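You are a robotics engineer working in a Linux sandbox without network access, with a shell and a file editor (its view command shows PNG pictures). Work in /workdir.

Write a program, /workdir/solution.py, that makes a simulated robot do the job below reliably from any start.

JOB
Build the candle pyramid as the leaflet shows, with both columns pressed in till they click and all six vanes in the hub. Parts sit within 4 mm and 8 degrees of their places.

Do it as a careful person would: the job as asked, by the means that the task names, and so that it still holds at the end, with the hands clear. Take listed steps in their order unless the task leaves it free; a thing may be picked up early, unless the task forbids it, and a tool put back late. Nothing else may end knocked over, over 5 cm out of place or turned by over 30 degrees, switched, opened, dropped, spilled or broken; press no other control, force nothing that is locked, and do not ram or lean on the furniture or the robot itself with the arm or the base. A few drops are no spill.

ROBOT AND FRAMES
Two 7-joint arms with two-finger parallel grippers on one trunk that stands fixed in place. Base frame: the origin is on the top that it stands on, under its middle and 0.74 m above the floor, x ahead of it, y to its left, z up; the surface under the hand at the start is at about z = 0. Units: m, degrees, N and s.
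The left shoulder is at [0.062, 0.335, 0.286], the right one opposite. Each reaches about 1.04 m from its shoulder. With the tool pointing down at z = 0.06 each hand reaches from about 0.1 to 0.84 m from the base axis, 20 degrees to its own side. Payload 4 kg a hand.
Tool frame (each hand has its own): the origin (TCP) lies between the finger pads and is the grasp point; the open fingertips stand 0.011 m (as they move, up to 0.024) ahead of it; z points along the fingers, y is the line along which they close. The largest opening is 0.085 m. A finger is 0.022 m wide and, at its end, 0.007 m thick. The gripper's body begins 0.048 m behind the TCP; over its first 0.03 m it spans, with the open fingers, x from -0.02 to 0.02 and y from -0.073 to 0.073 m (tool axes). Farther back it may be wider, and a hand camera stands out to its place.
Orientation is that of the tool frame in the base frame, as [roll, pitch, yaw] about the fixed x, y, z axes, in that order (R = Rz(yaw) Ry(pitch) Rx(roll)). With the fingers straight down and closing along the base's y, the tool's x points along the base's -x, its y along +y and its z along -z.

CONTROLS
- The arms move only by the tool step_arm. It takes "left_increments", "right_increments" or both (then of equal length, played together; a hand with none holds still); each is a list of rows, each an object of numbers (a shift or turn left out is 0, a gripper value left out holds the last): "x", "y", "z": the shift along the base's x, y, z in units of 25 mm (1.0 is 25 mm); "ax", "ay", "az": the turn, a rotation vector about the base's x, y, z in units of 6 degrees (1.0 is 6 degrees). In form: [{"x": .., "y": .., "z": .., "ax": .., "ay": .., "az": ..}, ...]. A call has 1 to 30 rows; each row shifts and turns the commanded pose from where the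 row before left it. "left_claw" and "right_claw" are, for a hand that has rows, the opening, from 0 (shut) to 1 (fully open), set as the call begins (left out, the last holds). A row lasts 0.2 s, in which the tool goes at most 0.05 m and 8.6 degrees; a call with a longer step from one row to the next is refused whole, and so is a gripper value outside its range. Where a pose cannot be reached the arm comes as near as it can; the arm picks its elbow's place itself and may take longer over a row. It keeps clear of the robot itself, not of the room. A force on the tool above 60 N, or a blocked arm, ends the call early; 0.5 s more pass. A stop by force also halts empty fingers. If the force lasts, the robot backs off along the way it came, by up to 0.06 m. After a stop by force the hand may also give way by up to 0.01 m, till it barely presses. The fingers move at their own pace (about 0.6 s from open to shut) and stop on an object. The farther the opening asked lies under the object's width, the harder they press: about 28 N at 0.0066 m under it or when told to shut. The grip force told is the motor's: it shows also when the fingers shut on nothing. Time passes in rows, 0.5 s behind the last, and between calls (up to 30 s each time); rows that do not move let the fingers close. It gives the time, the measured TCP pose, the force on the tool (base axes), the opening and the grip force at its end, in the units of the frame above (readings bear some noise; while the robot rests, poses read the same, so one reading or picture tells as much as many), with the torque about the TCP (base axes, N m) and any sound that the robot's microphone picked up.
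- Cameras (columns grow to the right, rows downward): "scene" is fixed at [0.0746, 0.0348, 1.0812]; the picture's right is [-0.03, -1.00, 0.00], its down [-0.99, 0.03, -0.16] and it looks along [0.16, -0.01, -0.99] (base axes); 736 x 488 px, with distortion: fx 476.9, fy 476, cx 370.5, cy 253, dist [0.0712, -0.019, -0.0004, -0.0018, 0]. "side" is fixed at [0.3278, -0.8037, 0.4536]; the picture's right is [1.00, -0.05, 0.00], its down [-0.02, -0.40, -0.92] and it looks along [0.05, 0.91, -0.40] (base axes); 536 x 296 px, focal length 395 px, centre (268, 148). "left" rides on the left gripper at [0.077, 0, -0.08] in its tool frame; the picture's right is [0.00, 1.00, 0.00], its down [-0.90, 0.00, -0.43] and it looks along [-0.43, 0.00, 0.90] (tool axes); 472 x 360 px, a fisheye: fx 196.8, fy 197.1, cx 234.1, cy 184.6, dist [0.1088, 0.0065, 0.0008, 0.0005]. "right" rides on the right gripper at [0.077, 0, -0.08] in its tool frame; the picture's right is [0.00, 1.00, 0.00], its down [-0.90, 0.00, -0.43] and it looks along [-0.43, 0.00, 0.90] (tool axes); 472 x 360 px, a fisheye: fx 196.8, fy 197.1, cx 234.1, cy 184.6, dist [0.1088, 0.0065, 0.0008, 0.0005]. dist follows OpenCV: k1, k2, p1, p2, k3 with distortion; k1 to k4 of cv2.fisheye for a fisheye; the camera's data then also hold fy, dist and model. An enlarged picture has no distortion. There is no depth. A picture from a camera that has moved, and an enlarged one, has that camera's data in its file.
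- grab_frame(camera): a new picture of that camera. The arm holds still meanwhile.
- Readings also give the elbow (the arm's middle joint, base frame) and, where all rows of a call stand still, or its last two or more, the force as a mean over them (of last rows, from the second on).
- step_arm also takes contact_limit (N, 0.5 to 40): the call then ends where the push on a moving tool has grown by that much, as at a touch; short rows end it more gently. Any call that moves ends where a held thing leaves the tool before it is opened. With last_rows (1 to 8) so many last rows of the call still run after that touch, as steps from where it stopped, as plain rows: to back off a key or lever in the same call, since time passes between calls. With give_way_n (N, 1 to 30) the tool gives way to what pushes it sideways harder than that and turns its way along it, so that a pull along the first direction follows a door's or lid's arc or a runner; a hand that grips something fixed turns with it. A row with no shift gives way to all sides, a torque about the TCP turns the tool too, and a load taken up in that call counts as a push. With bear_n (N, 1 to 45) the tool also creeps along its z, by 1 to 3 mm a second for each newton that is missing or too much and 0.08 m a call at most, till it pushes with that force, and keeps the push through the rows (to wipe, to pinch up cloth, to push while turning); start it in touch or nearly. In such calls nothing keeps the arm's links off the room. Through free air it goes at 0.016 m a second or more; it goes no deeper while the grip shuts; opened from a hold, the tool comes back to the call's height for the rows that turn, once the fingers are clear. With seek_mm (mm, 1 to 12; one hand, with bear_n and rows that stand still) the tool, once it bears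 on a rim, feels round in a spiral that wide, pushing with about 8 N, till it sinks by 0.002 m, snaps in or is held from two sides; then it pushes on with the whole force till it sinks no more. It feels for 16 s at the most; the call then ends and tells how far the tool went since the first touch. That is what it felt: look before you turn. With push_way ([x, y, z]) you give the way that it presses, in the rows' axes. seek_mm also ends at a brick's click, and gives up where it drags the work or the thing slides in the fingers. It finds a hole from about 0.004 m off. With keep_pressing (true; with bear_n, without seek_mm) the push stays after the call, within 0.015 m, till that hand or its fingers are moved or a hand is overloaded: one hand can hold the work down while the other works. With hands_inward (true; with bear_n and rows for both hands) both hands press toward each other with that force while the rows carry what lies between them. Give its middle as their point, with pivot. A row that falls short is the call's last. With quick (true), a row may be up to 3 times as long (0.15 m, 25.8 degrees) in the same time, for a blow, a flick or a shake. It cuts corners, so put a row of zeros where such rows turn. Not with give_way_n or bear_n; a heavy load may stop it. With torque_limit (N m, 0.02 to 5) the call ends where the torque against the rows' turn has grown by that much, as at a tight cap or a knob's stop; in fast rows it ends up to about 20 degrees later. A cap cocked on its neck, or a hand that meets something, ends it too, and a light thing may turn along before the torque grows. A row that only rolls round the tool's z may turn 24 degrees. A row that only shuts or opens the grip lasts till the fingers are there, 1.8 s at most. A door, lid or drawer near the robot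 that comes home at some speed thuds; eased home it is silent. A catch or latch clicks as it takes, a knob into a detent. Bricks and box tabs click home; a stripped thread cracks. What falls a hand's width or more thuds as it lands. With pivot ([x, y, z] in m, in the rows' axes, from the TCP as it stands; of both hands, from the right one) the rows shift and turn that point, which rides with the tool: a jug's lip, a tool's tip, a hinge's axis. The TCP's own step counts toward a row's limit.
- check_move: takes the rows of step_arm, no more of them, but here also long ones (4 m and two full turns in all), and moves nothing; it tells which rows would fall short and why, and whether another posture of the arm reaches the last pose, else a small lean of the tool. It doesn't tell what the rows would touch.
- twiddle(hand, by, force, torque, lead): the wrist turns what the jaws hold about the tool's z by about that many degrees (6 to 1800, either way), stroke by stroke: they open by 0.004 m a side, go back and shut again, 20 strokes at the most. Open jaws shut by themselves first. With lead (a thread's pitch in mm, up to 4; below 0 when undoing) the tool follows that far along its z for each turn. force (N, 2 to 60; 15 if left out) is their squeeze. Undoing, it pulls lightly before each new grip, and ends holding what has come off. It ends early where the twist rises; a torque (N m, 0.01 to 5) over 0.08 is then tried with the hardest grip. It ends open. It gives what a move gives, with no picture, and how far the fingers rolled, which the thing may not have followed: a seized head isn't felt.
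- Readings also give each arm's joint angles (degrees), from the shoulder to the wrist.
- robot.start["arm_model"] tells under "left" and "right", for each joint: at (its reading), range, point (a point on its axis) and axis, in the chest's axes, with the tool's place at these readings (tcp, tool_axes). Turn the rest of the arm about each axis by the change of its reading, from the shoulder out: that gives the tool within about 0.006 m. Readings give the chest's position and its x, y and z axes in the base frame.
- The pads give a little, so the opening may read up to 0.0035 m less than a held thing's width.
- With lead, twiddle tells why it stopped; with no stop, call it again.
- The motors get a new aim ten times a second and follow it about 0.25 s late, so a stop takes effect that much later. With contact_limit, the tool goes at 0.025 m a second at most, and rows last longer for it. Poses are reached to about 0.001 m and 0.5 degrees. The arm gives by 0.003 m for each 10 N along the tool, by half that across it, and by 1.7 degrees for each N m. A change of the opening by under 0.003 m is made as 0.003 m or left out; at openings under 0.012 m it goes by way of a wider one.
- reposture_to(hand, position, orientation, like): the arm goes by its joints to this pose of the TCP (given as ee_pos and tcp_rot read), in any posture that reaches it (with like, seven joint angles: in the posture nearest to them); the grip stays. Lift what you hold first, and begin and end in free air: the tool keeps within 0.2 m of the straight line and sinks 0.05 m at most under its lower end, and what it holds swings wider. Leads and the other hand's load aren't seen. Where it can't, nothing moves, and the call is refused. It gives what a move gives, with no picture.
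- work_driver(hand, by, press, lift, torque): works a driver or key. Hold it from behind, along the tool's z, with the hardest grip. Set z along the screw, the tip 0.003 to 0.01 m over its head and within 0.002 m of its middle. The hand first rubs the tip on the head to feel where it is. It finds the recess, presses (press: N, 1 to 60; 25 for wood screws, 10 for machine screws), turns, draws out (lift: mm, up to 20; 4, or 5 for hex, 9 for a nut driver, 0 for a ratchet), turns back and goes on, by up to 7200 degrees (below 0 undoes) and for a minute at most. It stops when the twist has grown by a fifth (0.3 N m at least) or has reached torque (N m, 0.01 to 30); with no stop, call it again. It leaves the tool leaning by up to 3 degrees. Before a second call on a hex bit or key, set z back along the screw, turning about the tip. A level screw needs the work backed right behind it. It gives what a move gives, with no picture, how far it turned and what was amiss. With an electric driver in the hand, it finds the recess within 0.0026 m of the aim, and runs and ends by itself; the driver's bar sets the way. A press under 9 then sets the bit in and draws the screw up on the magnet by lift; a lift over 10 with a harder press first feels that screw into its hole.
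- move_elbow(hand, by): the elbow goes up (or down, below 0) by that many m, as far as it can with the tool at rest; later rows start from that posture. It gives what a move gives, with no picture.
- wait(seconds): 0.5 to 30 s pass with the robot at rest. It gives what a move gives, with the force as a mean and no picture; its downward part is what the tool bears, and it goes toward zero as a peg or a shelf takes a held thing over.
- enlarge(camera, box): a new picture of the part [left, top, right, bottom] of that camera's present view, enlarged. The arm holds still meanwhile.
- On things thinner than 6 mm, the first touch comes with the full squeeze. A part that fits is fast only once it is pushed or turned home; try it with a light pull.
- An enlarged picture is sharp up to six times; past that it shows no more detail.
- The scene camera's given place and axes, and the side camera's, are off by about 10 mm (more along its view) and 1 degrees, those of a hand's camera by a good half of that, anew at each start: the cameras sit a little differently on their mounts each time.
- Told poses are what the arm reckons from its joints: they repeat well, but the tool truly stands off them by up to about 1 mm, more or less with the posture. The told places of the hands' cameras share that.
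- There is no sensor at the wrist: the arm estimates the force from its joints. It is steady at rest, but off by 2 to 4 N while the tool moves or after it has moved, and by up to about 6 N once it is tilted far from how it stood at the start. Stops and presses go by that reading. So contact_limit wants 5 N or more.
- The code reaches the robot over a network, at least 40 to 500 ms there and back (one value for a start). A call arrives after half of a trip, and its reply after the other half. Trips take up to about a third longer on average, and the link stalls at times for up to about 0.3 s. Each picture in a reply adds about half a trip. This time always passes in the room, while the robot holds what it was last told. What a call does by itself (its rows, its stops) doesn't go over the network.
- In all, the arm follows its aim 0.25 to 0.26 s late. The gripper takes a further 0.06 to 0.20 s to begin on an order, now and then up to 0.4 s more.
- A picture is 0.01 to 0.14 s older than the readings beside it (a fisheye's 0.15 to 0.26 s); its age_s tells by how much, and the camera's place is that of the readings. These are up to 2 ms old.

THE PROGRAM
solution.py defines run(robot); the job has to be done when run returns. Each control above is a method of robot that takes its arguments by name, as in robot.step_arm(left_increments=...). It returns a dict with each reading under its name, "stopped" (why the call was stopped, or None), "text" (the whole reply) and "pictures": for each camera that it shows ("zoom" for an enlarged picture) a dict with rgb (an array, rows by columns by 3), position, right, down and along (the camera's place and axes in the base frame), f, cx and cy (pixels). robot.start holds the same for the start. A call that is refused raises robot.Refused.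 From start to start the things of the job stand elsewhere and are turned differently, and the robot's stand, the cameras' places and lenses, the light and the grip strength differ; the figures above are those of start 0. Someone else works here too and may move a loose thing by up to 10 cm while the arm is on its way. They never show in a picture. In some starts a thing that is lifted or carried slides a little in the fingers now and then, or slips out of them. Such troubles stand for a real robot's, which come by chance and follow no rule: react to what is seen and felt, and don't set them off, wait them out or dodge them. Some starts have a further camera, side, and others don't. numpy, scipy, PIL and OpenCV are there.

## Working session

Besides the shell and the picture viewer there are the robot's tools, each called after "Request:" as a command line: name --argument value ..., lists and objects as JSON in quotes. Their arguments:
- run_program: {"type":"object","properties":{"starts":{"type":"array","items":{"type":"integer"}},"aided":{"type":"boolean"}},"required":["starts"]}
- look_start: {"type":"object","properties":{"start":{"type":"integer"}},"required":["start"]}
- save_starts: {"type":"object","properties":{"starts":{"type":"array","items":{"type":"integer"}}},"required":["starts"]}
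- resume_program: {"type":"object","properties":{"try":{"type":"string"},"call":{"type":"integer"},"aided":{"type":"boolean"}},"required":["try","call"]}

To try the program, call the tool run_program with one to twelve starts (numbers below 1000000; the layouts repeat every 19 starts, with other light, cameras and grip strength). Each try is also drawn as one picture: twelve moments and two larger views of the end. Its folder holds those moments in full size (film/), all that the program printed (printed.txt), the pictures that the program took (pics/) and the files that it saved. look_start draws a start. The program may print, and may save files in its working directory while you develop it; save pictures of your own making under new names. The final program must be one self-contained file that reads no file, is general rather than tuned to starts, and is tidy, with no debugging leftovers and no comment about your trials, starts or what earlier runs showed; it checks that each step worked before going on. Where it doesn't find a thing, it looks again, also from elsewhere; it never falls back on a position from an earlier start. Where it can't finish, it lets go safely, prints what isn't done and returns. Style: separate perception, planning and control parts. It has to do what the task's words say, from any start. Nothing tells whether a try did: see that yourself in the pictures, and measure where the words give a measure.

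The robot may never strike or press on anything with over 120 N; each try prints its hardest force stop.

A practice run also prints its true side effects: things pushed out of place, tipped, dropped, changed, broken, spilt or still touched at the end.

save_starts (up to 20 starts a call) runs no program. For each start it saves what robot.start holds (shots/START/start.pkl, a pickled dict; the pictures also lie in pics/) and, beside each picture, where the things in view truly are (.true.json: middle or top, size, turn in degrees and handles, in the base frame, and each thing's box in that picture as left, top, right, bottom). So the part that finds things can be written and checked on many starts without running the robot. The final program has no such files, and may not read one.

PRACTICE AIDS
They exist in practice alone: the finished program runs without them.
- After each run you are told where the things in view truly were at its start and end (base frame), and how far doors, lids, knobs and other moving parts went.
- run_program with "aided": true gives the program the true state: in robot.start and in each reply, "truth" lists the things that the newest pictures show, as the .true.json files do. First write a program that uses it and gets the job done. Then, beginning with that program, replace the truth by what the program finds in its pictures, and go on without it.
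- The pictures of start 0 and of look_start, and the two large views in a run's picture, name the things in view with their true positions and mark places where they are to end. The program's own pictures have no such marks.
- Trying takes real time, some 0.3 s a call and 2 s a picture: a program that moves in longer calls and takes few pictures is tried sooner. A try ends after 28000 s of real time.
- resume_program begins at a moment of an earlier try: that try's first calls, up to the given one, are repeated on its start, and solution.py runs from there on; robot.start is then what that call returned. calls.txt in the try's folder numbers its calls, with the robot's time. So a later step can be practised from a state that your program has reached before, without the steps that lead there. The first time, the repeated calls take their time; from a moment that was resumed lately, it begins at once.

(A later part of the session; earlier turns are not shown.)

```bash
cd /workdir; cat src/g_motion.py src/j_mover.py
```

```text
# ======================================================================================================================
# Planning 1: postures and ways of the arms
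# ======================================================================================================================

SWINGS = np.arange(-70.0, 71.0, 10.0)
TRAVEL_HEIGHTS = (0.13, 0.19, 0.25, 0.31, 0.37, 0.43)


def cheapest_first(options, rest_of_cost):
    """Yields (cost, option) by rising cost, from some (part of the cost, option); the rest is reckoned only if needed."""
    queue = sorted((cost, k, False, option) for k, (cost, option) in enumerate(options))
    while queue:
        cost, k, whole, option = heapq.heappop(queue)
        if whole:
            yield cost, option
        elif (total := cost + rest_of_cost(option)) < math.inf:
            heapq.heappush(queue, (total, k, True, option))


class Arm:
    """Shoulder, elbow and wrist as a ball joint, a hinge and a ball joint."""

    GIRTHS, ELBOW = np.array([70, 60, 55, 55, 55, 60, 72, 60, 50, 48, 52, 62, 50]) * MM, 6

    def __init__(self, model, chest):
        points, axes, frame = np.array(model["point"]), unit(model["axis"]), np.eye(4)
        straight = []
        for point, axis, at in zip(points, axes, model["at"]):
            straight.append((carry(frame, point), frame[:3, :3] @ axis))
            rot = turn(axis, -at)
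            frame = frame @ pose(point - rot @ point, rot)
        self.signs = np.array([np.sign(axis[2 if i % 2 == 0 else 1]) for i, (_, axis) in enumerate(straight)])
        heights = [point[2] for point, _ in straight]
        self.shoulder = np.array([straight[0][0][0], straight[0][0][1], heights[1]]) + chest
        self.upper, self.fore = heights[3] - heights[1], heights[5] - heights[3]
        self.hand = carry(frame, model["tcp"])[2] - heights[5]
        self.limits = np.array(model["range"])

    def _links(self, joints):
        """The tool's pose, the elbow, the wrist and the joints' axes."""
        rot, rots = np.eye(3), []
        for k, angle in enumerate(np.radians(joints * self.signs)):
            c, s = math.cos(angle), math.sin(angle)
            rot = rot @ ([[c, 0, s], [0, 1, 0], [-s, 0, c]] if k % 2 else [[c, -s, 0], [s, c, 0], [0, 0, 1]])
            rots.append(rot)
        elbow = self.shoulder + self.upper * rots[1][:, 2]
        wrist = elbow + self.fore * rots[3][:, 2]
        axes = np.array([r[:, 1 if k % 2 else 2] for k, r in enumerate(rots)]) * self.signs[:, None]
        return pose(wrist + self.hand * rot[:, 2], rot * [-1, -1, 1]), elbow, wrist, axes

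    @property
    def foot(self):
        """The pillar and the shoulder as balls, (middles, radii), with the room that the robot keeps round them."""
        return np.linspace(self.shoulder * [1, 1, 0], self.shoulder, 12), np.array([67] * 8 + [70, 76, 80, 80]) * MM

    def tool(self, joints):
        return self._links(joints)[0]

    def balls(self, joints):
        """The middles of the balls that stand for the links; GIRTHS are their radii."""
        tool, elbow, wrist, _ = self._links(joints)
        return np.vstack([np.linspace(self.shoulder, elbow, 7), np.linspace(elbow, wrist, 6)[1:],
                          wrist + 0.07 * tool[:3, 2]])

    def follow(self, joints, tools):
        """The postures that the least joint motion passes through, or None if the way can't be followed."""
        out = []
        for goal in tools:
            for _ in range(2):
                tool, elbow, wrist, axes = self._links(joints)
                levers = tool[:3, 3] - np.array([self.shoulder] * 3 + [elbow] + [wrist] * 3)
                error = np.concatenate([goal[:3, 3] - tool[:3, 3], np.cross(tool[:3, :3].T, goal[:3, :3].T).sum(0) / 2])
                rates = np.hstack([np.cross(axes, levers), axes])
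                step = np.degrees(rates @ np.linalg.solve(rates.T @ rates + 1e-6 * np.eye(6), error))
                joints = joints + step
                if np.abs(step).max() > 16 or self.slack(joints) < -2:
                    return None
            out.append(joints)
        return np.array(out)

    @staticmethod
    def _ball_joint(rots, flip):
        """The z, y, z angles of rotations, with the y angle of the given sign."""
        bend = flip * np.arccos(np.clip(rots[:, 2, 2], -1, 1))
        return np.degrees([np.arctan2(flip * rots[:, 1, 2], flip * rots[:, 0, 2]), bend,
                           np.arctan2(flip * rots[:, 2, 1], -flip * rots[:, 2, 0])]).T

    def postures(self, tool):
        """The joint angles [wrist flip, swing, joint] for a tool pose, or None; swing 0 has the elbow highest."""
        wrist = tool[:3, 3] - self.hand * tool[:3, 2]
        span = norm(wrist - self.shoulder)
        cos_bend = (span ** 2 - self.upper ** 2 - self.fore ** 2) / (2 * self.upper * self.fore)
        if abs(cos_bend) >= 0.97:
            return None
        way = (wrist - self.shoulder) / span
        up = unit(Z - way[2] * way)
        along = (span ** 2 + self.upper ** 2 - self.fore ** 2) / (2 * span)
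        a = np.radians(SWINGS)[:, None]
        out = np.cos(a) * up + np.sin(a) * np.cross(way, up)
        elbows = self.shoulder + along * way + math.sqrt(self.upper ** 2 - along ** 2) * out
        upper, fore, hinge = unit(elbows - self.shoulder), unit(wrist - elbows), np.cross(out, way)
        at_shoulder = np.stack([np.cross(hinge, upper), hinge, upper], 2)
        at_wrist = np.stack([np.cross(hinge, fore), hinge, fore], 1) @ (tool[:3, :3] * [-1, -1, 1])
        bend = np.full((len(SWINGS), 1), math.degrees(math.acos(cos_bend)))
        forward, backward = (self._ball_joint(at_shoulder, flip) for flip in (1, -1))
        first = np.where(np.abs(forward[:, 2:]) <= 90, forward, backward)
        return np.array([np.hstack([first, bend, self._ball_joint(at_wrist, flip)]) for flip in (1, -1)]) * self.signs

    def slack(self, joints):
        """How far the joint nearest to an end of its range is from it."""
        return np.minimum(joints - self.limits[:, 0], self.limits[:, 1] - joints).min(-1)


class Space:
    """What one arm has to keep clear of: the top, walls as (normal, offset), and clouds as (points, radius)."""

    CUBE = 0.015

    def __init__(self, arm, joints, clouds, walls):
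        self.arm, self.joints, self.walls = arm, joints, walls
        clouds = [(points, radius) for points, radius in clouds if len(points)]
        self.points = np.vstack([points for points, _ in clouds]).astype(np.float32)
        self.radii = np.concatenate([np.broadcast_to(radius, len(points)) for points, radius in clouds])
        thick = self.radii > 0.02
        self.thick, self.thin = (self.points[thick], self.radii[thick]), cKDTree(self.points[~thick])
        cubes = np.floor(self.points / self.CUBE)
        _, first, self.cube_of = np.unique(cubes @ [1, 256, 256 ** 2], return_index=True, return_inverse=True)
        self.cube_middles, self.cube_radii = (cubes[first] + 0.5) * self.CUBE, np.zeros(len(first))
        np.maximum.at(self.cube_radii, self.cube_of, self.radii + 0.87 * self.CUBE)

    def _room_gap(self, points, radii=0.0):
        return min(np.min(offset - points @ normal - radii) for normal, offset in self.walls)

    def ball_gap(self, centres, radii):
        """How far some balls are from everything, up to 0.05 m."""
        thin = self.thin.query(centres, distance_upper_bound=np.max(radii) + 0.05)[0] - radii
        thick = (norm(centres[:, None] - self.thick[0]) - self.thick[1]).min(1) - radii
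        return min(thin.min(), thick.min(), np.min(centres[:, 2] - radii), self._room_gap(centres, radii), 0.05)

    def arm_gap(self, joints):
        return self.ball_gap(self.arm.balls(joints)[3:], Arm.GIRTHS[3:])

    def hand_gap(self, tool, opening):
        """How far the hand is from everything, up to 0.03 m."""
        blocks, corners = gripper_blocks(opening), carry(tool, gripper_shape(opening).corners)
        gap = min(corners[:, 2].min(), self._room_gap(corners), 0.03)

        def gaps(points, radii):
            local = (points - tool[:3, 3]) @ tool[:3, :3]
            local[:, 1] = np.abs(local[:, 1])
            outside = np.maximum(np.maximum(blocks[:, 0:6:2] - local[:, None], local[:, None] - blocks[:, 1:6:2]), 0)
            across = np.maximum(np.hypot(outside[..., 0], outside[..., 1]) - blocks[:, 6], 0)
            return np.hypot(across, outside[..., 2]).min(1) - radii

        beyond = (np.abs(carry(inverse(tool), self.cube_middles) - [0.022, 0, -0.117]) - [0.077, 0.076, 0.143]).max(1)
        near = beyond - self.cube_radii < gap
        if gap > 0 and near.any():
            least = gaps(self.cube_middles[near], self.cube_radii[near])
            near[near] = least < min(gap, least.min() + 1.74 * self.CUBE)
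            chosen = np.flatnonzero(near[self.cube_of])
            gap = gaps(self.points[chosen], self.radii[chosen]).min(initial=gap)
        return gap

    def gap(self, tool, opening, load):
        """How far the hand and its load, as points in the tool's frame, are from everything."""
        gap = self.hand_gap(tool, opening)
        return gap if load is None else min(gap, self.ball_gap(carry(tool, load), 0.0))

    def posture(self, tools):
        """The best posture for the first of some tool poses from which the others are reached, and its cost."""
        postures = [self.arm.postures(tool) for tool in tools]
        if any(p is None for p in postures):
            return None, math.inf
        postures = np.array(postures)
        slack = self.arm.slack(postures).min(0)
        jump = np.abs(np.diff(postures[..., 3:], axis=0)).max((0, 3)) if len(tools) > 1 else 0
        travel = np.abs(postures[0] - self.joints).max(-1)
        cost = (0.2 * np.abs(SWINGS) + 0.1 * np.abs(postures[0, ..., 2]) + 1.5 * np.maximum(0, 25 - slack)
                + np.array([[0], [30]]) + 0.1 * travel + np.where((slack < 7) | (jump > 60), math.inf, 0))
        wrist = tools[0][:3, 3] - self.arm.hand * tools[0][:3, 2]
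        cost += 400 * max(0.0, -wrist[1] * np.sign(self.arm.shoulder[1]) - 0.03)
        best = None, math.inf
        for flip, swing in list(zip(*np.unravel_index(np.argsort(cost, None), cost.shape)))[:12]:
            if cost[flip, swing] >= best[1]:
                break
            gap = min(self.arm_gap(joints) for joints in postures[:, flip, swing])
            total = cost[flip, swing] + 500 * (0.05 - gap)
            if gap > 0.02 and total < best[1]:
                best = postures[0, flip, swing], total
        return best

    def trace(self, joints, stops):
        """The postures along straight moves through some tool poses, or None if the arm can't make them safely."""
        path = self.arm.follow(joints, line(self.arm.tool(joints), *stops))
        if path is None or self.arm.slack(path).min() < min(4, self.arm.slack(joints) - 0.5):
            return None
        least = min(0.008, self.arm_gap(joints) - 0.002)
        return path if all(self.arm_gap(posture) >= least for posture in path[::-2]) else None

    def free(self, tools, opening, load, margin):
        return all(self.gap(tool, opening, load) >= margin for tool in tools)

    def _swing(self, start, end, opening, load):
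        """The postures in which a move by the joints is made, leg by leg, or None if it isn't free."""
        path = np.linspace(start, end, 2 + int(np.abs(end - start).sum() / 4))
        tools = [self.arm.tool(joints) for joints in path]
        tilts = [180 - lean(tool) for tool in tools]
        if load is not None and max(tilts) > max(tilts[0], tilts[-1]) + 15:
            return None
        least = min(0.01, self.arm_gap(start) - 0.002)
        if any(self.arm_gap(joints) < least for joints in path) or not self.free(tools, opening, load, 0.027):
            return None
        return self._legs(path, np.array([tool[:3, 3] for tool in tools]))

    def _legs(self, path, places):
        """Splits a path till the tool keeps near the straight line of each leg."""
        chord = np.linspace(places[0], places[-1], len(places))
        if norm(places - chord).max() < 0.15 and places[:, 2].min() > chord[:, 2].min() - 0.035:
            return [path[-1]]
        half = len(path) // 2
        return self._legs(path[:half + 1], places[:half + 1]) + self._legs(path[half:], places[half:])

    def route(self, stops, opening, load, floor):
        """Steps that bring the tool to the first stop, in a posture that reaches the others; None if there are none.

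        A step is a tool pose to go to in a straight line, or a posture to go to by the joints.
        Hand and load travel above the floor.
        """
        here, straight, ends = self.arm.tool(self.joints), None, []
        best, _ = self.posture(stops)
        if best is None:
            return None
        lowest = min(here[2, 3], stops[0][2, 3])
        floor += 0.025 if load is None else max(0.025, -(load @ here[2, :3]).min(), -(load @ stops[0][2, :3]).min())
        floor = max(lowest, floor if norm(here[:2, 3] - stops[0][:2, 3]) > 0.04 else 0)
        for height in [floor, *(h for h in TRAVEL_HEIGHTS if h > floor + 0.02)]:
            start, rise = self._exit(self.joints, here, height, opening, load)
            end, _ = self._exit(best, stops[0], height, opening, load)
            if start is None or end is None:
                continue
            for way, posture in self._straight_ways(rise, start, end, stops, opening, load):
                straight = straight or way
                if norm(self.arm.balls(posture) - self.arm.balls(best)).max() < 0.1:
                    return way
            posture, _ = self.posture([end, *stops])
            if posture is not None and self.trace(posture, stops) is not None:
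                ends.append((start, rise, posture))
                legs = self._swing(rise, posture, opening, load)
                if legs:
                    return [start, *legs, stops[0]]
        if straight or not ends:
            return straight
        return self._detour(ends[-2:], stops[0], opening, load)

    def _exit(self, joints, tool, height, opening, load):
        """A pose at some height that a free straight move leads to, and its posture: right above, if there is room."""
        least, top = min(0.003, self.gap(tool, opening, load) - MM), raised(tool, height)
        home = heading(self.arm.shoulder - tool[:3, 3])
        asides = [length * turn(Z, home + angle)[:, 0] for length in (0.05, 0.1, 0.16) for angle in (0, 45, -45, 90, -90, 180)]
        fallback = None, None
        for aside in [np.zeros(3), *asides]:
            out = shifted(top, aside)
            roomy = self.gap(out, opening, load) > 0.027
            if (roomy or not aside.any()) and self.free(line(tool, out), opening, load, least):
                path = self.trace(joints, [out])
                if path is not None and (roomy or out[2, 3] < tool[2, 3] + 0.001):
                    return out, path[-1]
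                fallback = fallback if path is None else (out, path[-1])
        return fallback

    def _straight_ways(self, joints, start, end, stops, opening, load):
        """Free routes of straight moves, with the hand turning the short way or the long way, and their last postures.

        In these the arm picks its elbow's place itself, so the longer they are, the more room the elbow needs.
        """
        elbow_room = 0.008 + 0.15 * norm(start[:3, 3] - end[:3, 3])
        margin = min(0.015, 0.2 * norm(start[:3, 3] - end[:3, 3]) + 0.03 * norm(difference(start, end)[3:]))
        middle = between(start, end, 0.5)
        for vias in ([], [pose(middle[:3, 3], turn(Z, 180) @ middle[:3, :3])]):
            way = [start, *vias, end]
            path = self.trace(joints, [*way[1:], stops[0]])
            if path is None or self.arm.slack(path).min() < min(8, self.arm.slack(joints) - 0.5):
                continue
            elbows = np.array([self.arm.balls(posture)[Arm.ELBOW] for posture in path[::-2]])
            if (self._room_gap(elbows, Arm.GIRTHS[Arm.ELBOW]) > elbow_room and self.trace(path[-1], stops) is not None
                    and self.free(line(*way), opening, load, margin)):
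                yield [*way, stops[0]], path[-1]

    def _detour(self, ends, stop, opening, load):
        """A route by way of one more posture, for one of some (tool pose, first posture, last posture)."""
        chance = np.random.default_rng(0)
        for attempt in range(80):
            start, first, last = ends[attempt % len(ends)]
            halfway = first + chance.uniform(0.2, 0.8) * (last - first)
            tool = raised(shifted(self.arm.tool(halfway), chance.normal(0, 0.02 + attempt * 0.0015, 3)), start[2, 3])
            postures = self.arm.postures(tool)
            via = None if postures is None else postures[0, chance.integers(2, len(SWINGS) - 2)]
            if via is not None and self.arm.slack(via) > 8 and np.abs(via - halfway).max() < 110:
                out = self._swing(first, via, opening, load)
                back = out and self._swing(via, last, opening, load)
                if back:
                    return [start, *out, *back, stop]
        return None


class Mover:
    """Brings the hands to poses by planned routes, and points their cameras.

    A load is what a hand holds, as points in its tool's frame. A claim is the tool poses that it is about to go to.
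    """

    def __init__(self, rig, room):
        self.rig, self.room = rig, room
        self.loads, self.claims = {hand: None for hand in HANDS}, {hand: [] for hand in HANDS}
        self.failures = collections.Counter()

    def _cloud(self, hand, tool, joints):
        """An arm with its hand and load, as clouds."""
        load = self.loads[hand]
        return [(self.rig.arms[hand].balls(joints), Arm.GIRTHS + np.minimum(0.007 * np.arange(len(Arm.GIRTHS)), 0.02)),
                (carry(tool, gripper_shape(self.rig.opening(hand)).skin), 0.012),
                *([] if load is None else [(carry(tool, load), 0.005)])]

    def body(self, hand):
        """An arm where it is and where it is about to be, as clouds."""
        rig, clouds = self.rig, []
        for tool in [rig.tool(hand), *self.claims[hand]]:
            path = rig.arms[hand].follow(rig.joints(hand), line(rig.tool(hand), tool))
            clouds += self._cloud(hand, tool, rig.joints(hand) if path is None else path[-1])
        return clouds

    def space(self, hand, but=(), alone=False):
        """What a hand has to keep clear of, leaving out some things; alone leaves out the other arm."""
        clouds = self.room.clouds(*but) + [arm.foot for arm in self.rig.arms.values()]
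        clouds += [] if alone else self.body(other_hand(hand))
        return Space(self.rig.arms[hand], self.rig.joints(hand), clouds, self.room.limits())

    def planner(self, *but):
        return Planner({hand: self.space(hand, but, alone=True) for hand in HANDS}, self.failures)

    def _try_route(self, hand, stops, opening=0.0):
        space, alone, load = self.space(hand), self.space(hand, alone=True), self.loads[hand]
        span = max(self.rig.opening(hand), opening)
        if any(space.hand_gap(stop, span) < min(0.01, alone.hand_gap(stop, span)) for stop in stops):
            return False
        floor = 0.025 + max((t.corners[:, 2].max() for t in self.room.things if t.state == LOOSE), default=0)
        route = space.route(stops, span, load, min(floor, 0.22))
        if route:
            self.rig.take_route(hand, route, 0.04 if load is None else 0.028)
        return bool(route)

    def go(self, hand, stops, opening=0.0):
        """Goes to the first stop, so that the others can be reached from there; whether there was a way.

        If there is none at first, the other arm makes way, and then this one starts anew from its own side.
        """
        if self._try_route(hand, stops, opening):
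            return True
        posture, _ = self.space(hand, alone=True).posture(stops)
        if posture is None:
            return False
        wanted = [cloud for stop in stops for cloud in self._cloud(hand, stop, posture)]
        return any(self.park(*how) and self._try_route(hand, stops, opening) for how in ((other_hand(hand), wanted), (hand,)))

    def park(self, hand, wanted=()):
        """Takes a hand up and out to its own side, well clear of the other arm and of some clouds that it wants."""
        side, space = heading(self.rig.tool(hand)[:3, 0]), self.space(hand)
        later = Space(space.arm, space.joints, [*wanted, *self.body(other_hand(hand))], space.walls)
        across = (0.16, 0.24, 0.12) if hand == "left" else (1.15, 1.05, 1.25)
        tools = [pose(self.room.spot(back, left, height), hand_turn(way)) for left in across
                 for back in (0.33, 0.42, 0.24) for height in (0.36, 0.48) for way in (side, 0, 180, 90, -90)]

        def rest_of_cost(tool):
            posture, cost = space.posture([tool])
            if posture is None or space.hand_gap(tool, WIDEST) < 0.025:
                return math.inf
            return cost + 3000 * (0.08 - later.hand_gap(tool, WIDEST) - later.arm_gap(posture))

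        ways = cheapest_first(((0.1 * abs(wrap(heading(t[:3, 0]) - side)) + 100 * t[2, 3], t) for t in tools), rest_of_cost)
        return any(self._try_route(hand, [tool]) for _, tool in itertools.islice(ways, 0, 12, 2))

    def within_reach(self, hand):
        """A quick test of whether a hand can stand at a tool pose."""
        space, opening = self.space(hand), self.rig.opening(hand)
        return lambda tool: space.arm.postures(tool) is not None and space.hand_gap(tool, opening) > 0.025

    def aim(self, hand, target, views):
        """Points a camera at a target from the best that can be reached of some (heading, elevation, distance, cost).

        The other arm makes way if it must, unless it holds something.
        """
        for _ in range(2):
            space, fits, failed = self.space(hand), self.within_reach(hand), []
            for _, tool in cheapest_first(((cost, view_pose(target, *view)) for *view, cost in views),
                                          lambda t: 0.7 * space.posture([t])[1] if fits(t) else math.inf):
                if len(failed) < 7 and all(norm(tool[:3, 3] - place) > 0.07 for place in failed):
                    if self._try_route(hand, [tool]):
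                        return True
                    failed.append(tool[:3, 3])
            if self.loads[other_hand(hand)] is not None or not self.park(other_hand(hand)):
                break
        return False
```

```bash
cd /workdir; cat src/h_grasp.py
```

```text
# ======================================================================================================================
# Planning 2: seats, grasps and views
# ======================================================================================================================

SPINS = {"vane": (0,), "bar": (0, 180)}
ANY_SPIN = range(0, 360, 15)
# Resting poses as (roll, pitch), in ranks: a part is fitted from the first rank, and turned over to it from the next.
RANKED_RESTS = {"column": [[(0, 90)]], "turntable": [[(0, 0), (0, 103)]], "tree": [[(0, 99)]],
                "toadstool": [[(0, 81)], [(0, 180)]], "candle": [[(0, 0), (0, 90)]], "bar": [[(0, 0)], [(90, 0)]],
                "knob": [[(0, 0)], [(0, 92)], [(0, 140)]], "hub": [[(0, 0), (0, 90)], [(0, 180)]],
                "vane": [[(-34, 9)], [(-86, -9)], [(164, 0)], [(134, 0)]]}
# Further poses, as (roll, pitch, height), from which a part settles into a resting pose when it is let go.
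SETTLING = {("tree", (0, 99)): [(0, 70)], ("toadstool", (0, 81)): [(0, 105)], ("bar", (0, 0)): [(48, 0), (-48, 0)],
            ("knob", (0, 0)): [(0, 14), (0, 26)], ("hub", (0, 0)): [(0, 20), (0, 40)],
            ("vane", (-34, 9)): [(-50, 3), (0, 9), (15, 0, 0.008)], ("vane", (-86, -9)): [(-103, -9), (-118, -9)],
            ("vane", (164, 0)): [(180, 0)], ("vane", (134, 0)): [(110, 0)]}


@dataclass(eq=False)
class Seat:
    """Where a part of one of some kinds belongs on its carrier, and how deep it goes in, in metres."""

    kinds: tuple
    carrier: Thing
    place: np.ndarray
    depth: float
    spins: tuple = ANY_SPIN
    part: Thing = None
    firm, pushes_due = True, 0

    @property
    def pose(self):
        return self.carrier.pose @ self.place

    @property
    def leeway(self):
        """How high a part may stand over the seat before it is pressed again."""
        return 0.003 if "knob" in self.kinds else 1.3 * MM

    @property
    def guides(self):
        """The things that tell where the seat is."""
        return [self.carrier]

    @property
    def stages(self):
        """The seats that a part passes on its way in, this one last."""
        return [self]

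    def mouths(self):
        """The points where the part and the carrier first meet."""
        return carry(self.pose, MOUTHS[self.kinds[0]] * MM)

    def goals(self):
        return [self.pose @ spin(angle) for angle in self.spins]

    def nearest(self, where):
        """The seated pose that a part comes to from some pose with the least turning."""
        if self.kinds[0] in SPINS:
            return max(self.goals(), key=lambda goal: goal[:3, 0] @ where[:3, 0])
        return pose(self.pose[:3, 3], turn_onto(where[:3, 2], self.pose[:3, 2]) @ where[:3, :3])

    def height_of(self, where, lenience=1.0):
        """How high a part stands over its seated pose; None if it isn't in the seat at all."""
        off = difference(self.nearest(where), where)
        in_line = norm(off[:2]) < lenience * 3 * MM and math.degrees(norm(off[3:])) < lenience * 7
        return off[2] if in_line and -3 * MM < off[2] < self.depth - 1.5 * MM else None

    def book(self, part):
        part.state, part.seat, self.part = FITTED, self, part


@dataclass(eq=False)
class BarSeat(Seat):
    """The cross bar goes over the shaft first, and then over the pins of both columns."""

    columns: list = None
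    turntable: Thing = None
    on_shaft: bool = False

    @property
    def pose(self):
        a, b = (carry(column.pose, COLUMN_HEAD * MM * Z) for column in self.columns)
        middle = carry(self.turntable.pose, SHAFT_TOP * MM * Z) - self.depth * Z if self.on_shaft else (a + b) / 2
        return pose(middle, turn(Z, heading(a - b)))

    @property
    def firm(self):
        return not self.on_shaft

    @property
    def guides(self):
        return [*self.columns, self.turntable][:2 + self.on_shaft]

    @property
    def stages(self):
        return [replace(self, depth=0.012, on_shaft=True), self]

    def mouths(self):
        return carry(self.pose, self.depth * Z + np.outer([0] if self.on_shaft else [-1, 1], COLUMN_REACH * MM * X))


class Spot(Seat):
    """A place on the mat where a part can be put down in one of its resting poses."""

    def __init__(self, kind, place):
        super().__init__((kind,), None, place, 0.0, SPINS.get(kind, ANY_SPIN))

    @property
    def pose(self):
        return self.place

    @property
    def guides(self):
        return []

    def mouths(self):
        return carry(self.pose, SHAPES[self.kinds[0]].middle[None])


MOUTHS = {kind: np.array([[0, 0, height]]) for kind, height in (
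    ("column", 0), ("turntable", BEARING_DEPTH), ("tree", FIGURE_PEG), ("candle", CUP_DEPTH), ("knob", KNOB_DEPTH),
    ("hub", HUB_DEPTH), ("vane", 0))}


def leaflet_steps(room):
    """The seats of the pyramid, step by step as the leaflet numbers them."""
    (base,), (turntable,), (hub,), columns = (room.all(kind) for kind in ("base", "turntable", "hub", "column"))

    def seats(kinds, carriers, places, depth, **more):
        return [Seat(kinds, carrier, pose(np.array(place[:3]) * MM, turn(Z, sum(place[3:]))), depth * MM, **more)
                for carrier in carriers for place in places]

    return [seats(("column",), [base], [(side * COLUMN_REACH, 0, BASE_TOP) for side in (1, -1)], COLUMN_PEG),
            seats(("turntable",), [base], [(0, 0, BEARING_TOP - BEARING_DEPTH)], BEARING_DEPTH, spins=range(30, 360, 60)),
            seats(("tree", "toadstool"), [turntable], ring(DISC_REACH, 3, z=DISC_TOP - FIGURE_PEG), FIGURE_PEG),
            seats(("candle",), [base], [(*at, CUP_TOP - CUP_DEPTH) for at in CUPS], CUP_DEPTH),
            [BarSeat(("bar",), base, None, (COLUMN_TOP - COLUMN_HEAD) * MM, SPINS["bar"], None, columns, turntable)],
            seats(("knob",), columns, [(0, 0, COLUMN_TOP - KNOB_DEPTH)], KNOB_DEPTH),
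            seats(("hub",), [turntable], [(0, 0, SHAFT_TOP - HUB_DEPTH)], HUB_DEPTH),
            seats(("vane",), [hub], [(*at, 60 * k) for k, at in enumerate(ring(HUB_REACH, 6, z=HUB_TOP))], VANE_PEG,
                  spins=SPINS["vane"])]


@dataclass(eq=False)
class Grasp:
    """The tool's pose in a part's frame, with the part's width there."""

    tool: np.ndarray
    width: float
    cost: float

    @property
    def release(self):
        return max(self.width + 0.007, 0.015)


def grasps(point, width, bites, tilts, side=0.0, roll=0.0, corner=0.0, cost=0.0):
    """Grasps whose fingertips pass a point by some bites, at some tilts; the first of each is liked best.

    Lengths are in mm. Well tilted fingers take the point that far toward their lower corner.
    """
    return [Grasp(pose(np.array(point) * MM, turn(X, roll) @ hand_turn(side, tilt))
                  @ pose([-corner * MM * np.sign(tilt) * (abs(tilt) > 20), 0, bite * MM - fingertip(width * MM)]),
                  width * MM, cost + 0.8 * abs(tilt - tilts[0]) + 6 * (bites[0] - bite) ** 0.7)
            for bite in bites for tilt in tilts]


def vane_grasps(bites, tilts, roll=0.0):
    """Grasps on a vane's stem, with the camera on the peg's side or, less liked, on the blade's."""
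    along, width = (19, 9.4) if roll % 180 else (11.5, 7.9)
    return [grasp for side, cost in ((180, 0), (0, 30))
            for grasp in grasps((along, 0, 4.7), width, bites, tilts, side, roll, cost=cost)]


def askew(choice):
    """Some grasps and, less liked, the same with the hand turned a little about its fingers or shifted across them."""
    return [replace(grasp, tool=grasp.tool @ change, cost=grasp.cost + cost) for grasp in choice
            for change, cost in ((np.eye(4), 0), (spin(25), 50), (spin(-25), 50), (pose(0.005 * X), 45), (pose(-0.005 * X), 45))]


def grasps_along(stations, bites, tilts):
    """Grasps on the axis of a round part at some (height, width, cost)."""
    return [grasp for height, width, cost in stations for grasp in grasps((0, 0, height), width, bites, tilts, cost=cost)]


def grasps_by_ends(length, bites):
    return [grasp for roll in (90, -90) for grasp in grasps((0, 0, length / 2), length, bites, (0,), roll=roll, cost=60)]


PIN_GRASP, = grasps((0, 0, COLUMN_HEAD), 6, (-1.5,), (0,))
SHAFT_GRASP, = grasps((0, 0, 165), 6, (5,), (0,))
GRASPS = {
    "column": [PIN_GRASP] + grasps((0, 0, 113), 18, (3, 0), (45, 20, -20, 0), cost=150),
    "turntable": [SHAFT_GRASP] + grasps((0, 0, 165), 6, (5,), (20, -20), cost=16)
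    + grasps((0, 0, 96), 14, (4, 0), (45, 60), cost=60),
    "tree": grasps((0, 0, 17), 21.2, (5, 3), (25, 35, 45), corner=3)
    + grasps((0, 0, 17), 21.2, (3, 1.5), (45, 55, 65), cost=25),
    "toadstool": grasps((0, 0, 27.5), 21.2, (7, 3, 1.5), (25, 35, 45, 55, 65)),
    "candle": grasps((0, 0, 40), 14, (6, 0), (0, 15, -15, 30, 45)),
    "bar": grasps((0, 0, 5), 24, (3.2,), (0,)) + grasps((0, 0, 5), 24, (1.5,), (12, -12), cost=30),
    "knob": grasps((0, 0, 7.6), 18.8, (5, 3.5), (0, 12, -12, 30, -30, 45, -45), corner=4.5),
    "hub": grasps((0, 0, 11), 55.6, (6, 2), (0, 15, -15, 30, -30, 45)),
    "vane": vane_grasps((3, 2, 1), (0, 10, -10))}
THUMBS = {kind: grasps((0, 0, height), 0, (0,), (0,))[0] for kind, height in (
    ("column", COLUMN_TOP), ("turntable", SHAFT_TOP), ("candle", 60.3), ("knob", 17), ("hub", HUB_TOP), ("vane", 9.4))}
LOOKOUTS = {"bar": (0, 35, 0), "hub": (-30, 0, 0)}
ACROSS = (90, 70, 110, 50, 130)
SHIFTING_GRASPS = {
    "column": askew(grasps_along(((64, 12.8, 0), (96, 18, 10), (31, 18, 10), (119, 18, 30), (8, 18, 30), (139, 6, 80)), (4,), ACROSS)),
    "turntable": askew(grasps_along(((100, 14, 20), (62, 6, 20), (140, 6, 60)), (4,), (*ACROSS, 30))),
    "tree": askew(grasps_along([(17, 21.2, 0)], (5, 2), (*ACROSS, 0, 15, 150))
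                  + grasps_along(((34, 17, 30), (4, 14.8, 40), (44, 12.8, 50), (-5, 6, 80)), (3.5, 1.5), (100, 80, 120))),
    "toadstool": askew(grasps_along([(27.5, 21.2, 0)], (5, 2), (*ACROSS, 0, 15, 150, 180))
                       + grasps_along(((12, 14.8, 30), (2, 14.8, 40)), (3.5, 1.5), (80, 100, 60)) + grasps_by_ends(35, (3,))),
    "candle": askew(grasps_along(((30, 14, 0), (48, 14, 0), (12, 14, 0)), (3,), ACROSS) + grasps_by_ends(60.3, (4,))),
    "bar": [grasp for roll, width in ((0, 24), (90, 10), (-90, 10)) for x in (0, -35, 35, -62, 62)
            for grasp in grasps((x, 0, 5), width, (3.2, 0), (0, 20, -20), roll=roll, cost=abs(x))],
    "knob": askew(grasps((0, 0, 7.6), 18.8, (3.5, 2), (90, 65, 110, 130, 155, 180, 0, 30), corner=3)),
    "hub": askew(grasps((0, 0, 11), 55.6, (6, 0), (90, 65, 112, 135, 155, 180)) + grasps_by_ends(HUB_TOP, (-12,))),
    "vane": [grasp for roll in (0, 90, -90, 180) for grasp in vane_grasps((3.5, 1.5), (0, 25, -25, 45, -45), roll)]
    + [grasp for side in (90, -90) for tilt in range(-90, 91, 15)
       for grasp in grasps((0, 0, -4 - 0.1 * abs(tilt)), 7.8, (3,), (tilt,), side, 180, cost=20)]}


@dataclass(eq=False)
class Plan:
    """How a part is taken: by which hand, with which tool pose in the part's frame, and with which opening."""

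    part: Thing
    hand: str
    grasp: Grasp
    tool: np.ndarray
    grip: np.ndarray
    opening: float
    cost: float
    seat: Seat = None


def backed(tool, distance):
    return tool @ pose(-distance * Z)


def pick_path(part, tool):
    """Tool poses from where the fingers are clear of a part to where they grasp it."""
    clear = 0.05 - carry(inverse(tool), part.corners)[:, 2].min()
    return [backed(tool, distance) for distance in (max(clear, 0.045), 0.02, 0.007, 0)]


def span(part, tool, width):
    """How wide apart the fingers have to pass a part to reach a tool pose in its frame."""
    seen = carry(inverse(tool), part.shape.skin)
    passed = seen[(np.abs(seen[:, :2]) < [0.011, width / 2 + 0.012]).all(1) & (seen[:, 2] < fingertip(width))]
    return 2 * np.abs(passed[:, 1]).max(initial=width / 2)


def twist_path(part, tool, angle):
    """The poses of a tool, given in a part's frame, that turns the part about its axis by an angle."""
    return [part.pose @ spin(a) @ tool for a in np.linspace(0, angle, 1 + math.ceil(abs(angle) / 30))]


def seat_path(seat, goal, grip):
    """Tool poses from well above a seat to where the held part sits in it."""
    entry = seat.stages[0].pose[2, 3] + seat.stages[0].depth - seat.pose[2, 3]
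    return [shifted(goal @ inverse(grip), height * Z) for height in (entry + 0.07, entry + 0.03, entry, 0.007, 0)]


def lookout(kind, tool):
    """A tool pose shifted so that the held part doesn't hide what is under it from its own hand's camera."""
    return shifted(tool, tool[:3, :3] @ LOOKOUTS.get(kind, (0, 0, 0)) * [MM, MM, 0])


class Planner:
    """Chooses how to take parts and how to turn them at their seats.

    Spaces are given for each hand. Failures count the vain tries for each part, (part, hand) and (part, hand, grasp).
    OPENINGS are (how much wider than a part the fingers come, how far off its middle, cost).
    """

    OPENINGS = ((0.014, 0, 0), (0.008, 0, 12), (0.008, 0.0025, 40), (0.008, -0.0025, 40))

    def __init__(self, spaces, failures):
        self.spaces, self.failures, self.known = spaces, failures, {}

    def _distrust(self, part, hand, grasp):
        return 25 * self.failures[part, hand] + 30 * self.failures[part, hand, grasp]

    def closeness(self, path, opening):
        """A cost that grows as the hand comes near things on a path, without end where it would touch."""
        cost = 0.0
        for tool, worth in zip(path[::-1], (0.5, 1, 1, 1, 1)):
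            gap = self.spaces["left"].hand_gap(tool, opening)
            if gap < 0.9 * MM:
                return math.inf
            cost += worth * (0.06 / gap + 800 * max(0.0, 0.012 - gap))
        return cost

    def ranked(self, hand, options):
        """Yields some (cost, stops, result) as (cost, result), by rising cost when the arm's posture is counted too."""
        ways = cheapest_first(((cost, rest) for cost, *rest in options), lambda way: self.spaces[hand].posture(way[0])[1])
        return ((cost, result) for cost, (_, result) in ways)

    def cheapest(self, hand, options):
        return next(self.ranked(hand, options), (math.inf, None))

    def picks(self, part, grasp, twist=0.0):
        """The ways to make a grasp, as (cost, stops, (tool, grip, opening)). A lying vane rights itself in the fingers."""
        level = heading(part.pose[2, :3]) if lean(part.pose) > 20 else 0.0
        roll = wrap(math.degrees(math.atan2(*part.pose[2, 1:3]) - math.atan2(*-grasp.tool[1:3, 2])))
        by_stem = part.kind == "vane" and abs(grasp.tool[0, 1]) < 0.5
        slants = {-np.clip(roll, -most, most) for most in (0, 7, 14, 22, 32)} if by_stem else (0,)
        options = []
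        for angle, slant in itertools.product(SPINS.get(part.kind, np.array(ANY_SPIN) + level), slants):
            pads = pose(carry(grasp.tool, (fingertip(grasp.width) - 0.003) * Z))
            tool = spin(angle) @ pads @ pose(rot=turn(X, slant)) @ inverse(pads) @ grasp.tool
            world = part.pose @ tool
            tilt, slope = 180 - lean(world), math.degrees(math.asin(abs(world[2, 1])))
            if tilt < 72 and (slope < 16 or part.kind in SPINS or lean(part.pose) < 45):
                width, count = span(part, tool, grasp.width), len(options)
                for room, aside, cost in self.OPENINGS:
                    if not aside or len(options) == count:
                        moved = tool @ pose(aside * Y)
                        path = pick_path(part, part.pose @ moved)
                        cost += self.closeness(path, width + room) + 0.3 * slope + 1.5 * abs(slant) + max(0, tilt - 45)
                        if cost < math.inf:
                            result = moved, inverse(spin(angle) @ grasp.tool), width + room
                            options.append((cost, [path[0], *twist_path(part, moved, twist)], result))
        return options

    def landings(self, seats, grip, opening):
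        """The ways to bring a held part to some seats, as (cost, stops, (seat, goal))."""
        paths = [(seat_path(seat, goal, grip), (seat, goal)) for seat in seats for goal in seat.goals()
                 for _, slope, down in [goal[2, :3] @ grip[:3, :3].T] if down < -0.3 and abs(slope) < 0.72]
        options = [(self.closeness(path, opening) + abs(path[0][2, 1]) * 40, [path[0], path[-1]], result)
                   for path, result in paths]
        return [option for option in options if option[0] < math.inf]

    def _landing(self, seats, grasp, hand):
        """The cheapest landing for a grasp, as (cost, (seat, goal))."""
        key = tuple(seats), grasp
            options = self.landings(seats, inverse(grasp.tool), grasp.release)
            self.known[key] = {each: self.cheapest(each, options) for each in HANDS}
        return self.known[key][hand]

    def transfer(self, part, seats, choice=None):
        """The best plan to take a part straight to one of some seats, with some choice of grasps; None if there is none."""
        best = None
        for grasp in sorted(choice or GRASPS[part.kind], key=lambda g: g.cost):
            settled = best and not self.failures[part, best.hand]
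            if settled and grasp.cost > best.grasp.cost + min(40.0, best.cost - 80):
                break
            picks = self.picks(part, grasp)
            for hand in HANDS if picks else ():
                taking, pick = self.cheapest(hand, picks)
                landing, place = self._landing(seats, grasp, hand) if pick else (math.inf, None)
                cost = grasp.cost + taking + landing + self._distrust(part, hand, grasp)
                if cost < (best.cost if best else math.inf):
                    best = Plan(part, hand, grasp, *pick, cost, place[0])
        return best

    def touch(self, part, grasp, twist=0.0):
        """The best plan to make a grasp on a part that stays where it is, and to twist it; None if there is none."""
        picks = self.picks(part, grasp, twist)
        plans = [Plan(part, hand, grasp, *pick, cost + self._distrust(part, hand, grasp))
                 for hand in HANDS for cost, pick in [self.cheapest(hand, picks)] if pick]
        return min(plans, key=lambda plan: plan.cost, default=None)

    def sites(self):
        """Poses on the mat, turned every way, at the places in easy reach that are farthest from everything."""
        space = self.spaces["left"]
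        places = np.array(list(itertools.product(np.arange(0.16, 0.55, 0.02), np.arange(-0.5, 0.51, 0.02), [MM])))
        room = np.minimum(cKDTree(space.points[space.points[:, 2] < 0.25, :2]).query(places[:, :2])[0],
                          np.min([offset - places @ normal - 0.04 for normal, offset in space.walls], 0))
        ease = np.minimum(room, 0.11) - 0.03 * np.abs(places[:, 1]) - 0.08 * np.abs(places[:, 0] - 0.36)
        chosen = []
        for place in places[np.argsort(-ease)]:
            if len(chosen) < 4 and all(norm(place - other) > 0.13 for other in chosen):
                chosen.append(place)
        return [pose(place, turn(Z, yaw)) for place in chosen for yaw in range(0, 360, 45)]

    def spots(self, kind, rest, sites):
        """The spots from which a part comes to some rest at some sites."""
        return [Spot(kind, site @ resting(kind, *way)) for site in sites for way in [rest, *SETTLING.get((kind, rest), ())]]

    def plan(self, part, seats, moves):
        """A plan for the first of so many moves that bring a part to one of some seats; None if there is none.

        The moves before the last put it down at a clear site, each time in a rest of a better rank.
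        """
        kind = part.kind
        if moves == 1:
            return self.transfer(part, seats)
        for rest in sum(RANKED_RESTS[kind][moves - 2:moves - 1], []):
            if (kind, rest) not in self.known:
                sites = self.sites[::1 if kind in SPINS or rest[1] % 180 else 8]
                plans = ((self.plan(Thing(kind, site @ resting(kind, *rest)), seats, moves - 1), site) for site in sites)
                best = sorted(((plan.cost, site) for plan, site in plans if plan), key=lambda entry: entry[0])[:12]
                self.known[kind, rest] = self.spots(kind, rest, [site for _, site in best])
            if plan := self.transfer(part, self.known[kind, rest], GRASPS[kind] + SHIFTING_GRASPS[kind]):
                return plan
        return None


def view_pose(target, side, elevation, distance):
    """The tool pose whose camera looks at a target from a heading and an elevation, past the fingers."""
    rot = hand_turn(side, 64.5 + 16 - elevation)
    return pose(eye_at(target, side, elevation, distance) - rot @ MOUNT[:3, 3], rot)


def eye_at(target, side, elevation, distance):
    return target + turn(Z, side) @ turn(Y, -elevation) @ X * distance


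def views_about(side, elevation, distance, sides=(0, 20, -20, 45, -45, 75, -75)):
    """A view and those near it, as (heading, elevation, distance, cost)."""
    return [(side + a, elevation + b, distance + c, 0.7 * abs(a) + 1.5 * abs(b) + 300 * abs(c))
            for a in sides for b in (0, -12, 12) for c in (0, -0.05, 0.05)]


def watch_cost(eye, mouths, first_eye, used, shown, blockers):
    """How poorly an eye adds to a first one and some used ones in seeing where some (shape, pose) meet at the mouths."""
    cost = 0.0
    for mouth in mouths:
        near = [entry for entry in shown if norm(carry(entry[1], entry[0].skin[::4]) - mouth).min() < 0.02]
        for shape, where in near:
            others = [*blockers, *(entry for entry in shown if entry[1] is not where)]
            cost += 240 * (1 - shape.visible(where, eye, others, mouth, 0.024)) ** 2 / len(near)
        across = abs(math.sin(math.radians(heading(eye - mouth) - heading(first_eye - mouth))))
        cost += 30 * (1 - across) + 3 * max(0.0, 50 - angle_between(eye - mouth, first_eye - mouth))
        cost += sum(2.5 * max(0.0, 35 - angle_between(eye - mouth, other - mouth)) for other in used)
    return cost / len(mouths)


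def watch_views(within_reach, mouths, *scene):
    """Views of a joint for the free hand, as (heading, elevation, distance, cost); the scene is as for watch_cost."""
    target, views = mouths.mean(0), []
    for side, elevation in itertools.product(range(0, 360, 20), (15, 27, 40, 55)):
        distances = [d for d in (0.23, 0.28, 0.34) if within_reach(view_pose(target, side, elevation, d))]
        if distances:
            cost = watch_cost(eye_at(target, side, elevation, distances[0]), mouths, *scene)
            views += [(side, elevation, d, cost + 0.5 * abs(elevation - 27) + 250 * (d - 0.23)) for d in distances]
    return views
```

```bash
cd /workdir; tail -15 /tmp/so/018_start27/dev.txt; grep -n "knob" runs/019_start46/dev.txt | head -30; cat dev/d12.py; cat dev/d6.py
```

```text
PLAN t596 c283 bar [429.8  47.    5.1] lean 0 left BarSeat cost 0/59 tilt 0 side -88 cpu 26
 park right True t601 c284
 watch True t632 c297 side -60 (own -90) elev 15 dist 0.28 cpu 0.6
 watch True t644 c305 side -60 (own -90) elev 15 dist 0.28 cpu 0.5

PLAN t662 c316 knob [ 164.9 -206.1    8.5] lean 0 left Seat cost 32/102 tilt 30 side 75 cpu 34
 watch True t690 c327 side -52 (own 60) elev 19 dist 0.22 cpu 0.5
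Setback: no knob could be taken.
Setback: no knob could be taken.
Setback: no knob could be taken.
 park left True t721 c338
 park right True t725 c339
Not fitted: 1 knob, 1 hub, 6 vane
END t 725 cpu 174
213:PLAN t789 c459 knob [ 165.6 -205.8    8.5] lean 0 left Seat cost 32/103 tilt 30 side 71 cpu 95
228:PLAN t842 c491 knob [282.5  -8.7 163. ] lean 1 left NoneType cost 0/14 tilt 1 side -16 cpu 98
236:PLAN t873 c506 knob [ 137.3 -340.     8.4] lean 0 right Seat cost 44/183 tilt 45 side -138 cpu 100
244: LOSE knob loose [ 138.  -338.4   22.3]
248:PLAN t930 c530 knob [ 119.3 -238.1    8.5] lean 0 left Seat cost 32/111 tilt 30 side 74 cpu 108
286: LOSE knob loose [340.  400.8  11.5]
287:Setback: the knob didn't go in.
302:    knob [-0.  -0.1 -0.4  0.6  2.2 -0. ] 0.98 
305:PLAN t1155 c672 knob [334.6 397.9   8.5] lean 0 left Seat cost 18/114 tilt 12 side 30 cpu 130
347: LOSE knob loose [340.4 400.4  10.3]
348:Setback: the knob didn't go in.
363:    knob [-0.2 -0.1 -0.3  0.6  2.  -0. ] 0.98 
366:PLAN t1400 c829 knob [344.8 399.8   8.5] lean 0 left Seat cost 8/141 tilt 0 side 27 cpu 155
404: LOSE knob loose [339.4 400.6  10.5]
405:Setback: the knob didn't go in.
420:    knob [-0.1 -0.  -0.4 -0.   2.5 -0. ] 0.98 
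423:PLAN t1611 c969 knob [343.6 398.6  10. ] lean 23 left Seat cost 0/157 tilt 23 side -5 cpu 176
462: LOSE knob loose [339.6 400.5  10.9]
463:Setback: the knob didn't go in.
478:    knob [-0.1 -0.3 -0.3 -0.5  2.  -0. ] 0.95 
481:PLAN t1839 c1115 knob [339.5 401.    8.6] lean 0 right Seat cost 32/194 tilt 30 side -90 cpu 198
518: LOSE knob loose [ 540.8 -219.7   11.3]
519:Setback: the knob didn't go in.
533:    knob [-0.  -0.2 -0.4 -0.9  1.6  0. ] 0.97 
536:PLAN t2015 c1239 knob [ 540.7 -221.3    9.9] lean 22 right Seat cost 32/140 tilt 8 side 88 cpu 219
540: LOSE knob lost [ 528.4 -179.8  226.2]
544:PLAN t2056 c1258 knob [ 519.2 -204.5    8.5] lean 173 left Spot cost 60/270 tilt 20 side -25 cpu 278
549: LOSE knob loose [340.5 400.9  80. ]
552:PLAN t2136 c1280 knob [343.7 397.2   8.5] lean 0 left Seat cost 18/193 tilt 12 side 167 cpu 285
589: LOSE knob loose [340.1 400.3  11. ]
from rp import *
import rp,lg
G=Scout.first_survey.__globals__
_ex=G['examine']; KIND=sys.argv[2]
def ex(kind,guess,*a,**k):
    r=_ex(kind,guess,*a,**k)
    if kind==KIND: print('  examine',(carry(guess,SHAPES[kind].middle)*1e3).round(),'lean %.0f'%lean(guess),'->',(r.middle*1e3).round(),'lean %.0f'%lean(r.pose),'%.2f'%r.score)
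    return r
G['examine']=ex
_pr=Volume.propose
def pr(s,kind,most):
    r=_pr(s,kind,most)
    if kind==KIND: print('proposals',[('%.2f'%m,(carry(p,SHAPES[kind].middle)*1e3).round().tolist(),round(lean(p))) for m,p in r[:8]])
    return r
Volume.propose=pr
replay(sys.argv[1])
from sim import *
def top(job,focus,R=.17,S=1300):
    n=int(2*R*S); im=np.full((n,n,3),255,np.uint8); c=focus.middle
    P=lambda p:(int(n/2-(p[1]-c[1])*S),int(n/2-(p[0]-c[0])*S))
    sp=job.mover.space('left',(focus,),True)
    for p,r in sorted(zip(sp.points,sp.radii),key=lambda e:e[0][2]):
        z=min(p[2]/.25,1); col=(int(230-230*z),int(230-150*z),int(230))
        cv2.circle(im,P(p),int(r*S) if r>.02 else 1,col,1 if r>.02 else -1)
    for nrm,off in sp.walls:
        t=np.cross(nrm,Z); cv2.line(im,P(nrm*off-2*t),P(nrm*off+2*t),(0,0,0),1)
    for p in carry(focus.pose,focus.shape.skin): cv2.circle(im,P(p),0,(255,0,0),-1)
    return im
def opts(job,v,seats):
    P=job.mover.planner(v)
    print(v.kind,mm(v.middle),Rotation.from_matrix(v.pose[:3,:3]).as_euler('xyz',degrees=True),mm(v.corners[:,2].min()),'seat',[(mm(s.pose[:3,3]),round(heading(s.pose[:3,0]))) for s in seats])
    for i,g in enumerate(GRASPS[v.kind]+SHIFTING_GRASPS[v.kind]):
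        pk=P.picks(v,g)
        if pk: print('  ',i,g in GRASPS[v.kind],'%.0f w%.1f'%(g.cost,g.width*1e3),len(pk),'%.0f'%min(p[0] for p in pk),['%.0f'%P.cheapest(h,pk)[0] for h in HANDS],['%.0f'%P._landing(seats,g,h)[0] for h in HANDS] if g in GRASPS[v.kind] else '')
if __name__=='__main__':
    ims=[]
    for r,c in ((19,128),(20,800),(22,1041),(23,772),(24,844),(25,307)):
        job=make(f'017_start{r}',c); seats=job.open_seats(); print('==',r)
        for v in [t for t in job.room.all(*seats[0].kinds) if t.state==LOOSE][:1]:
            opts(job,v,seats); ims.append(top(job,v))
    cv2.imwrite('/workdir/view/a.png',np.vstack([np.hstack(ims[:3]),np.hstack(ims[3:6])]))
```

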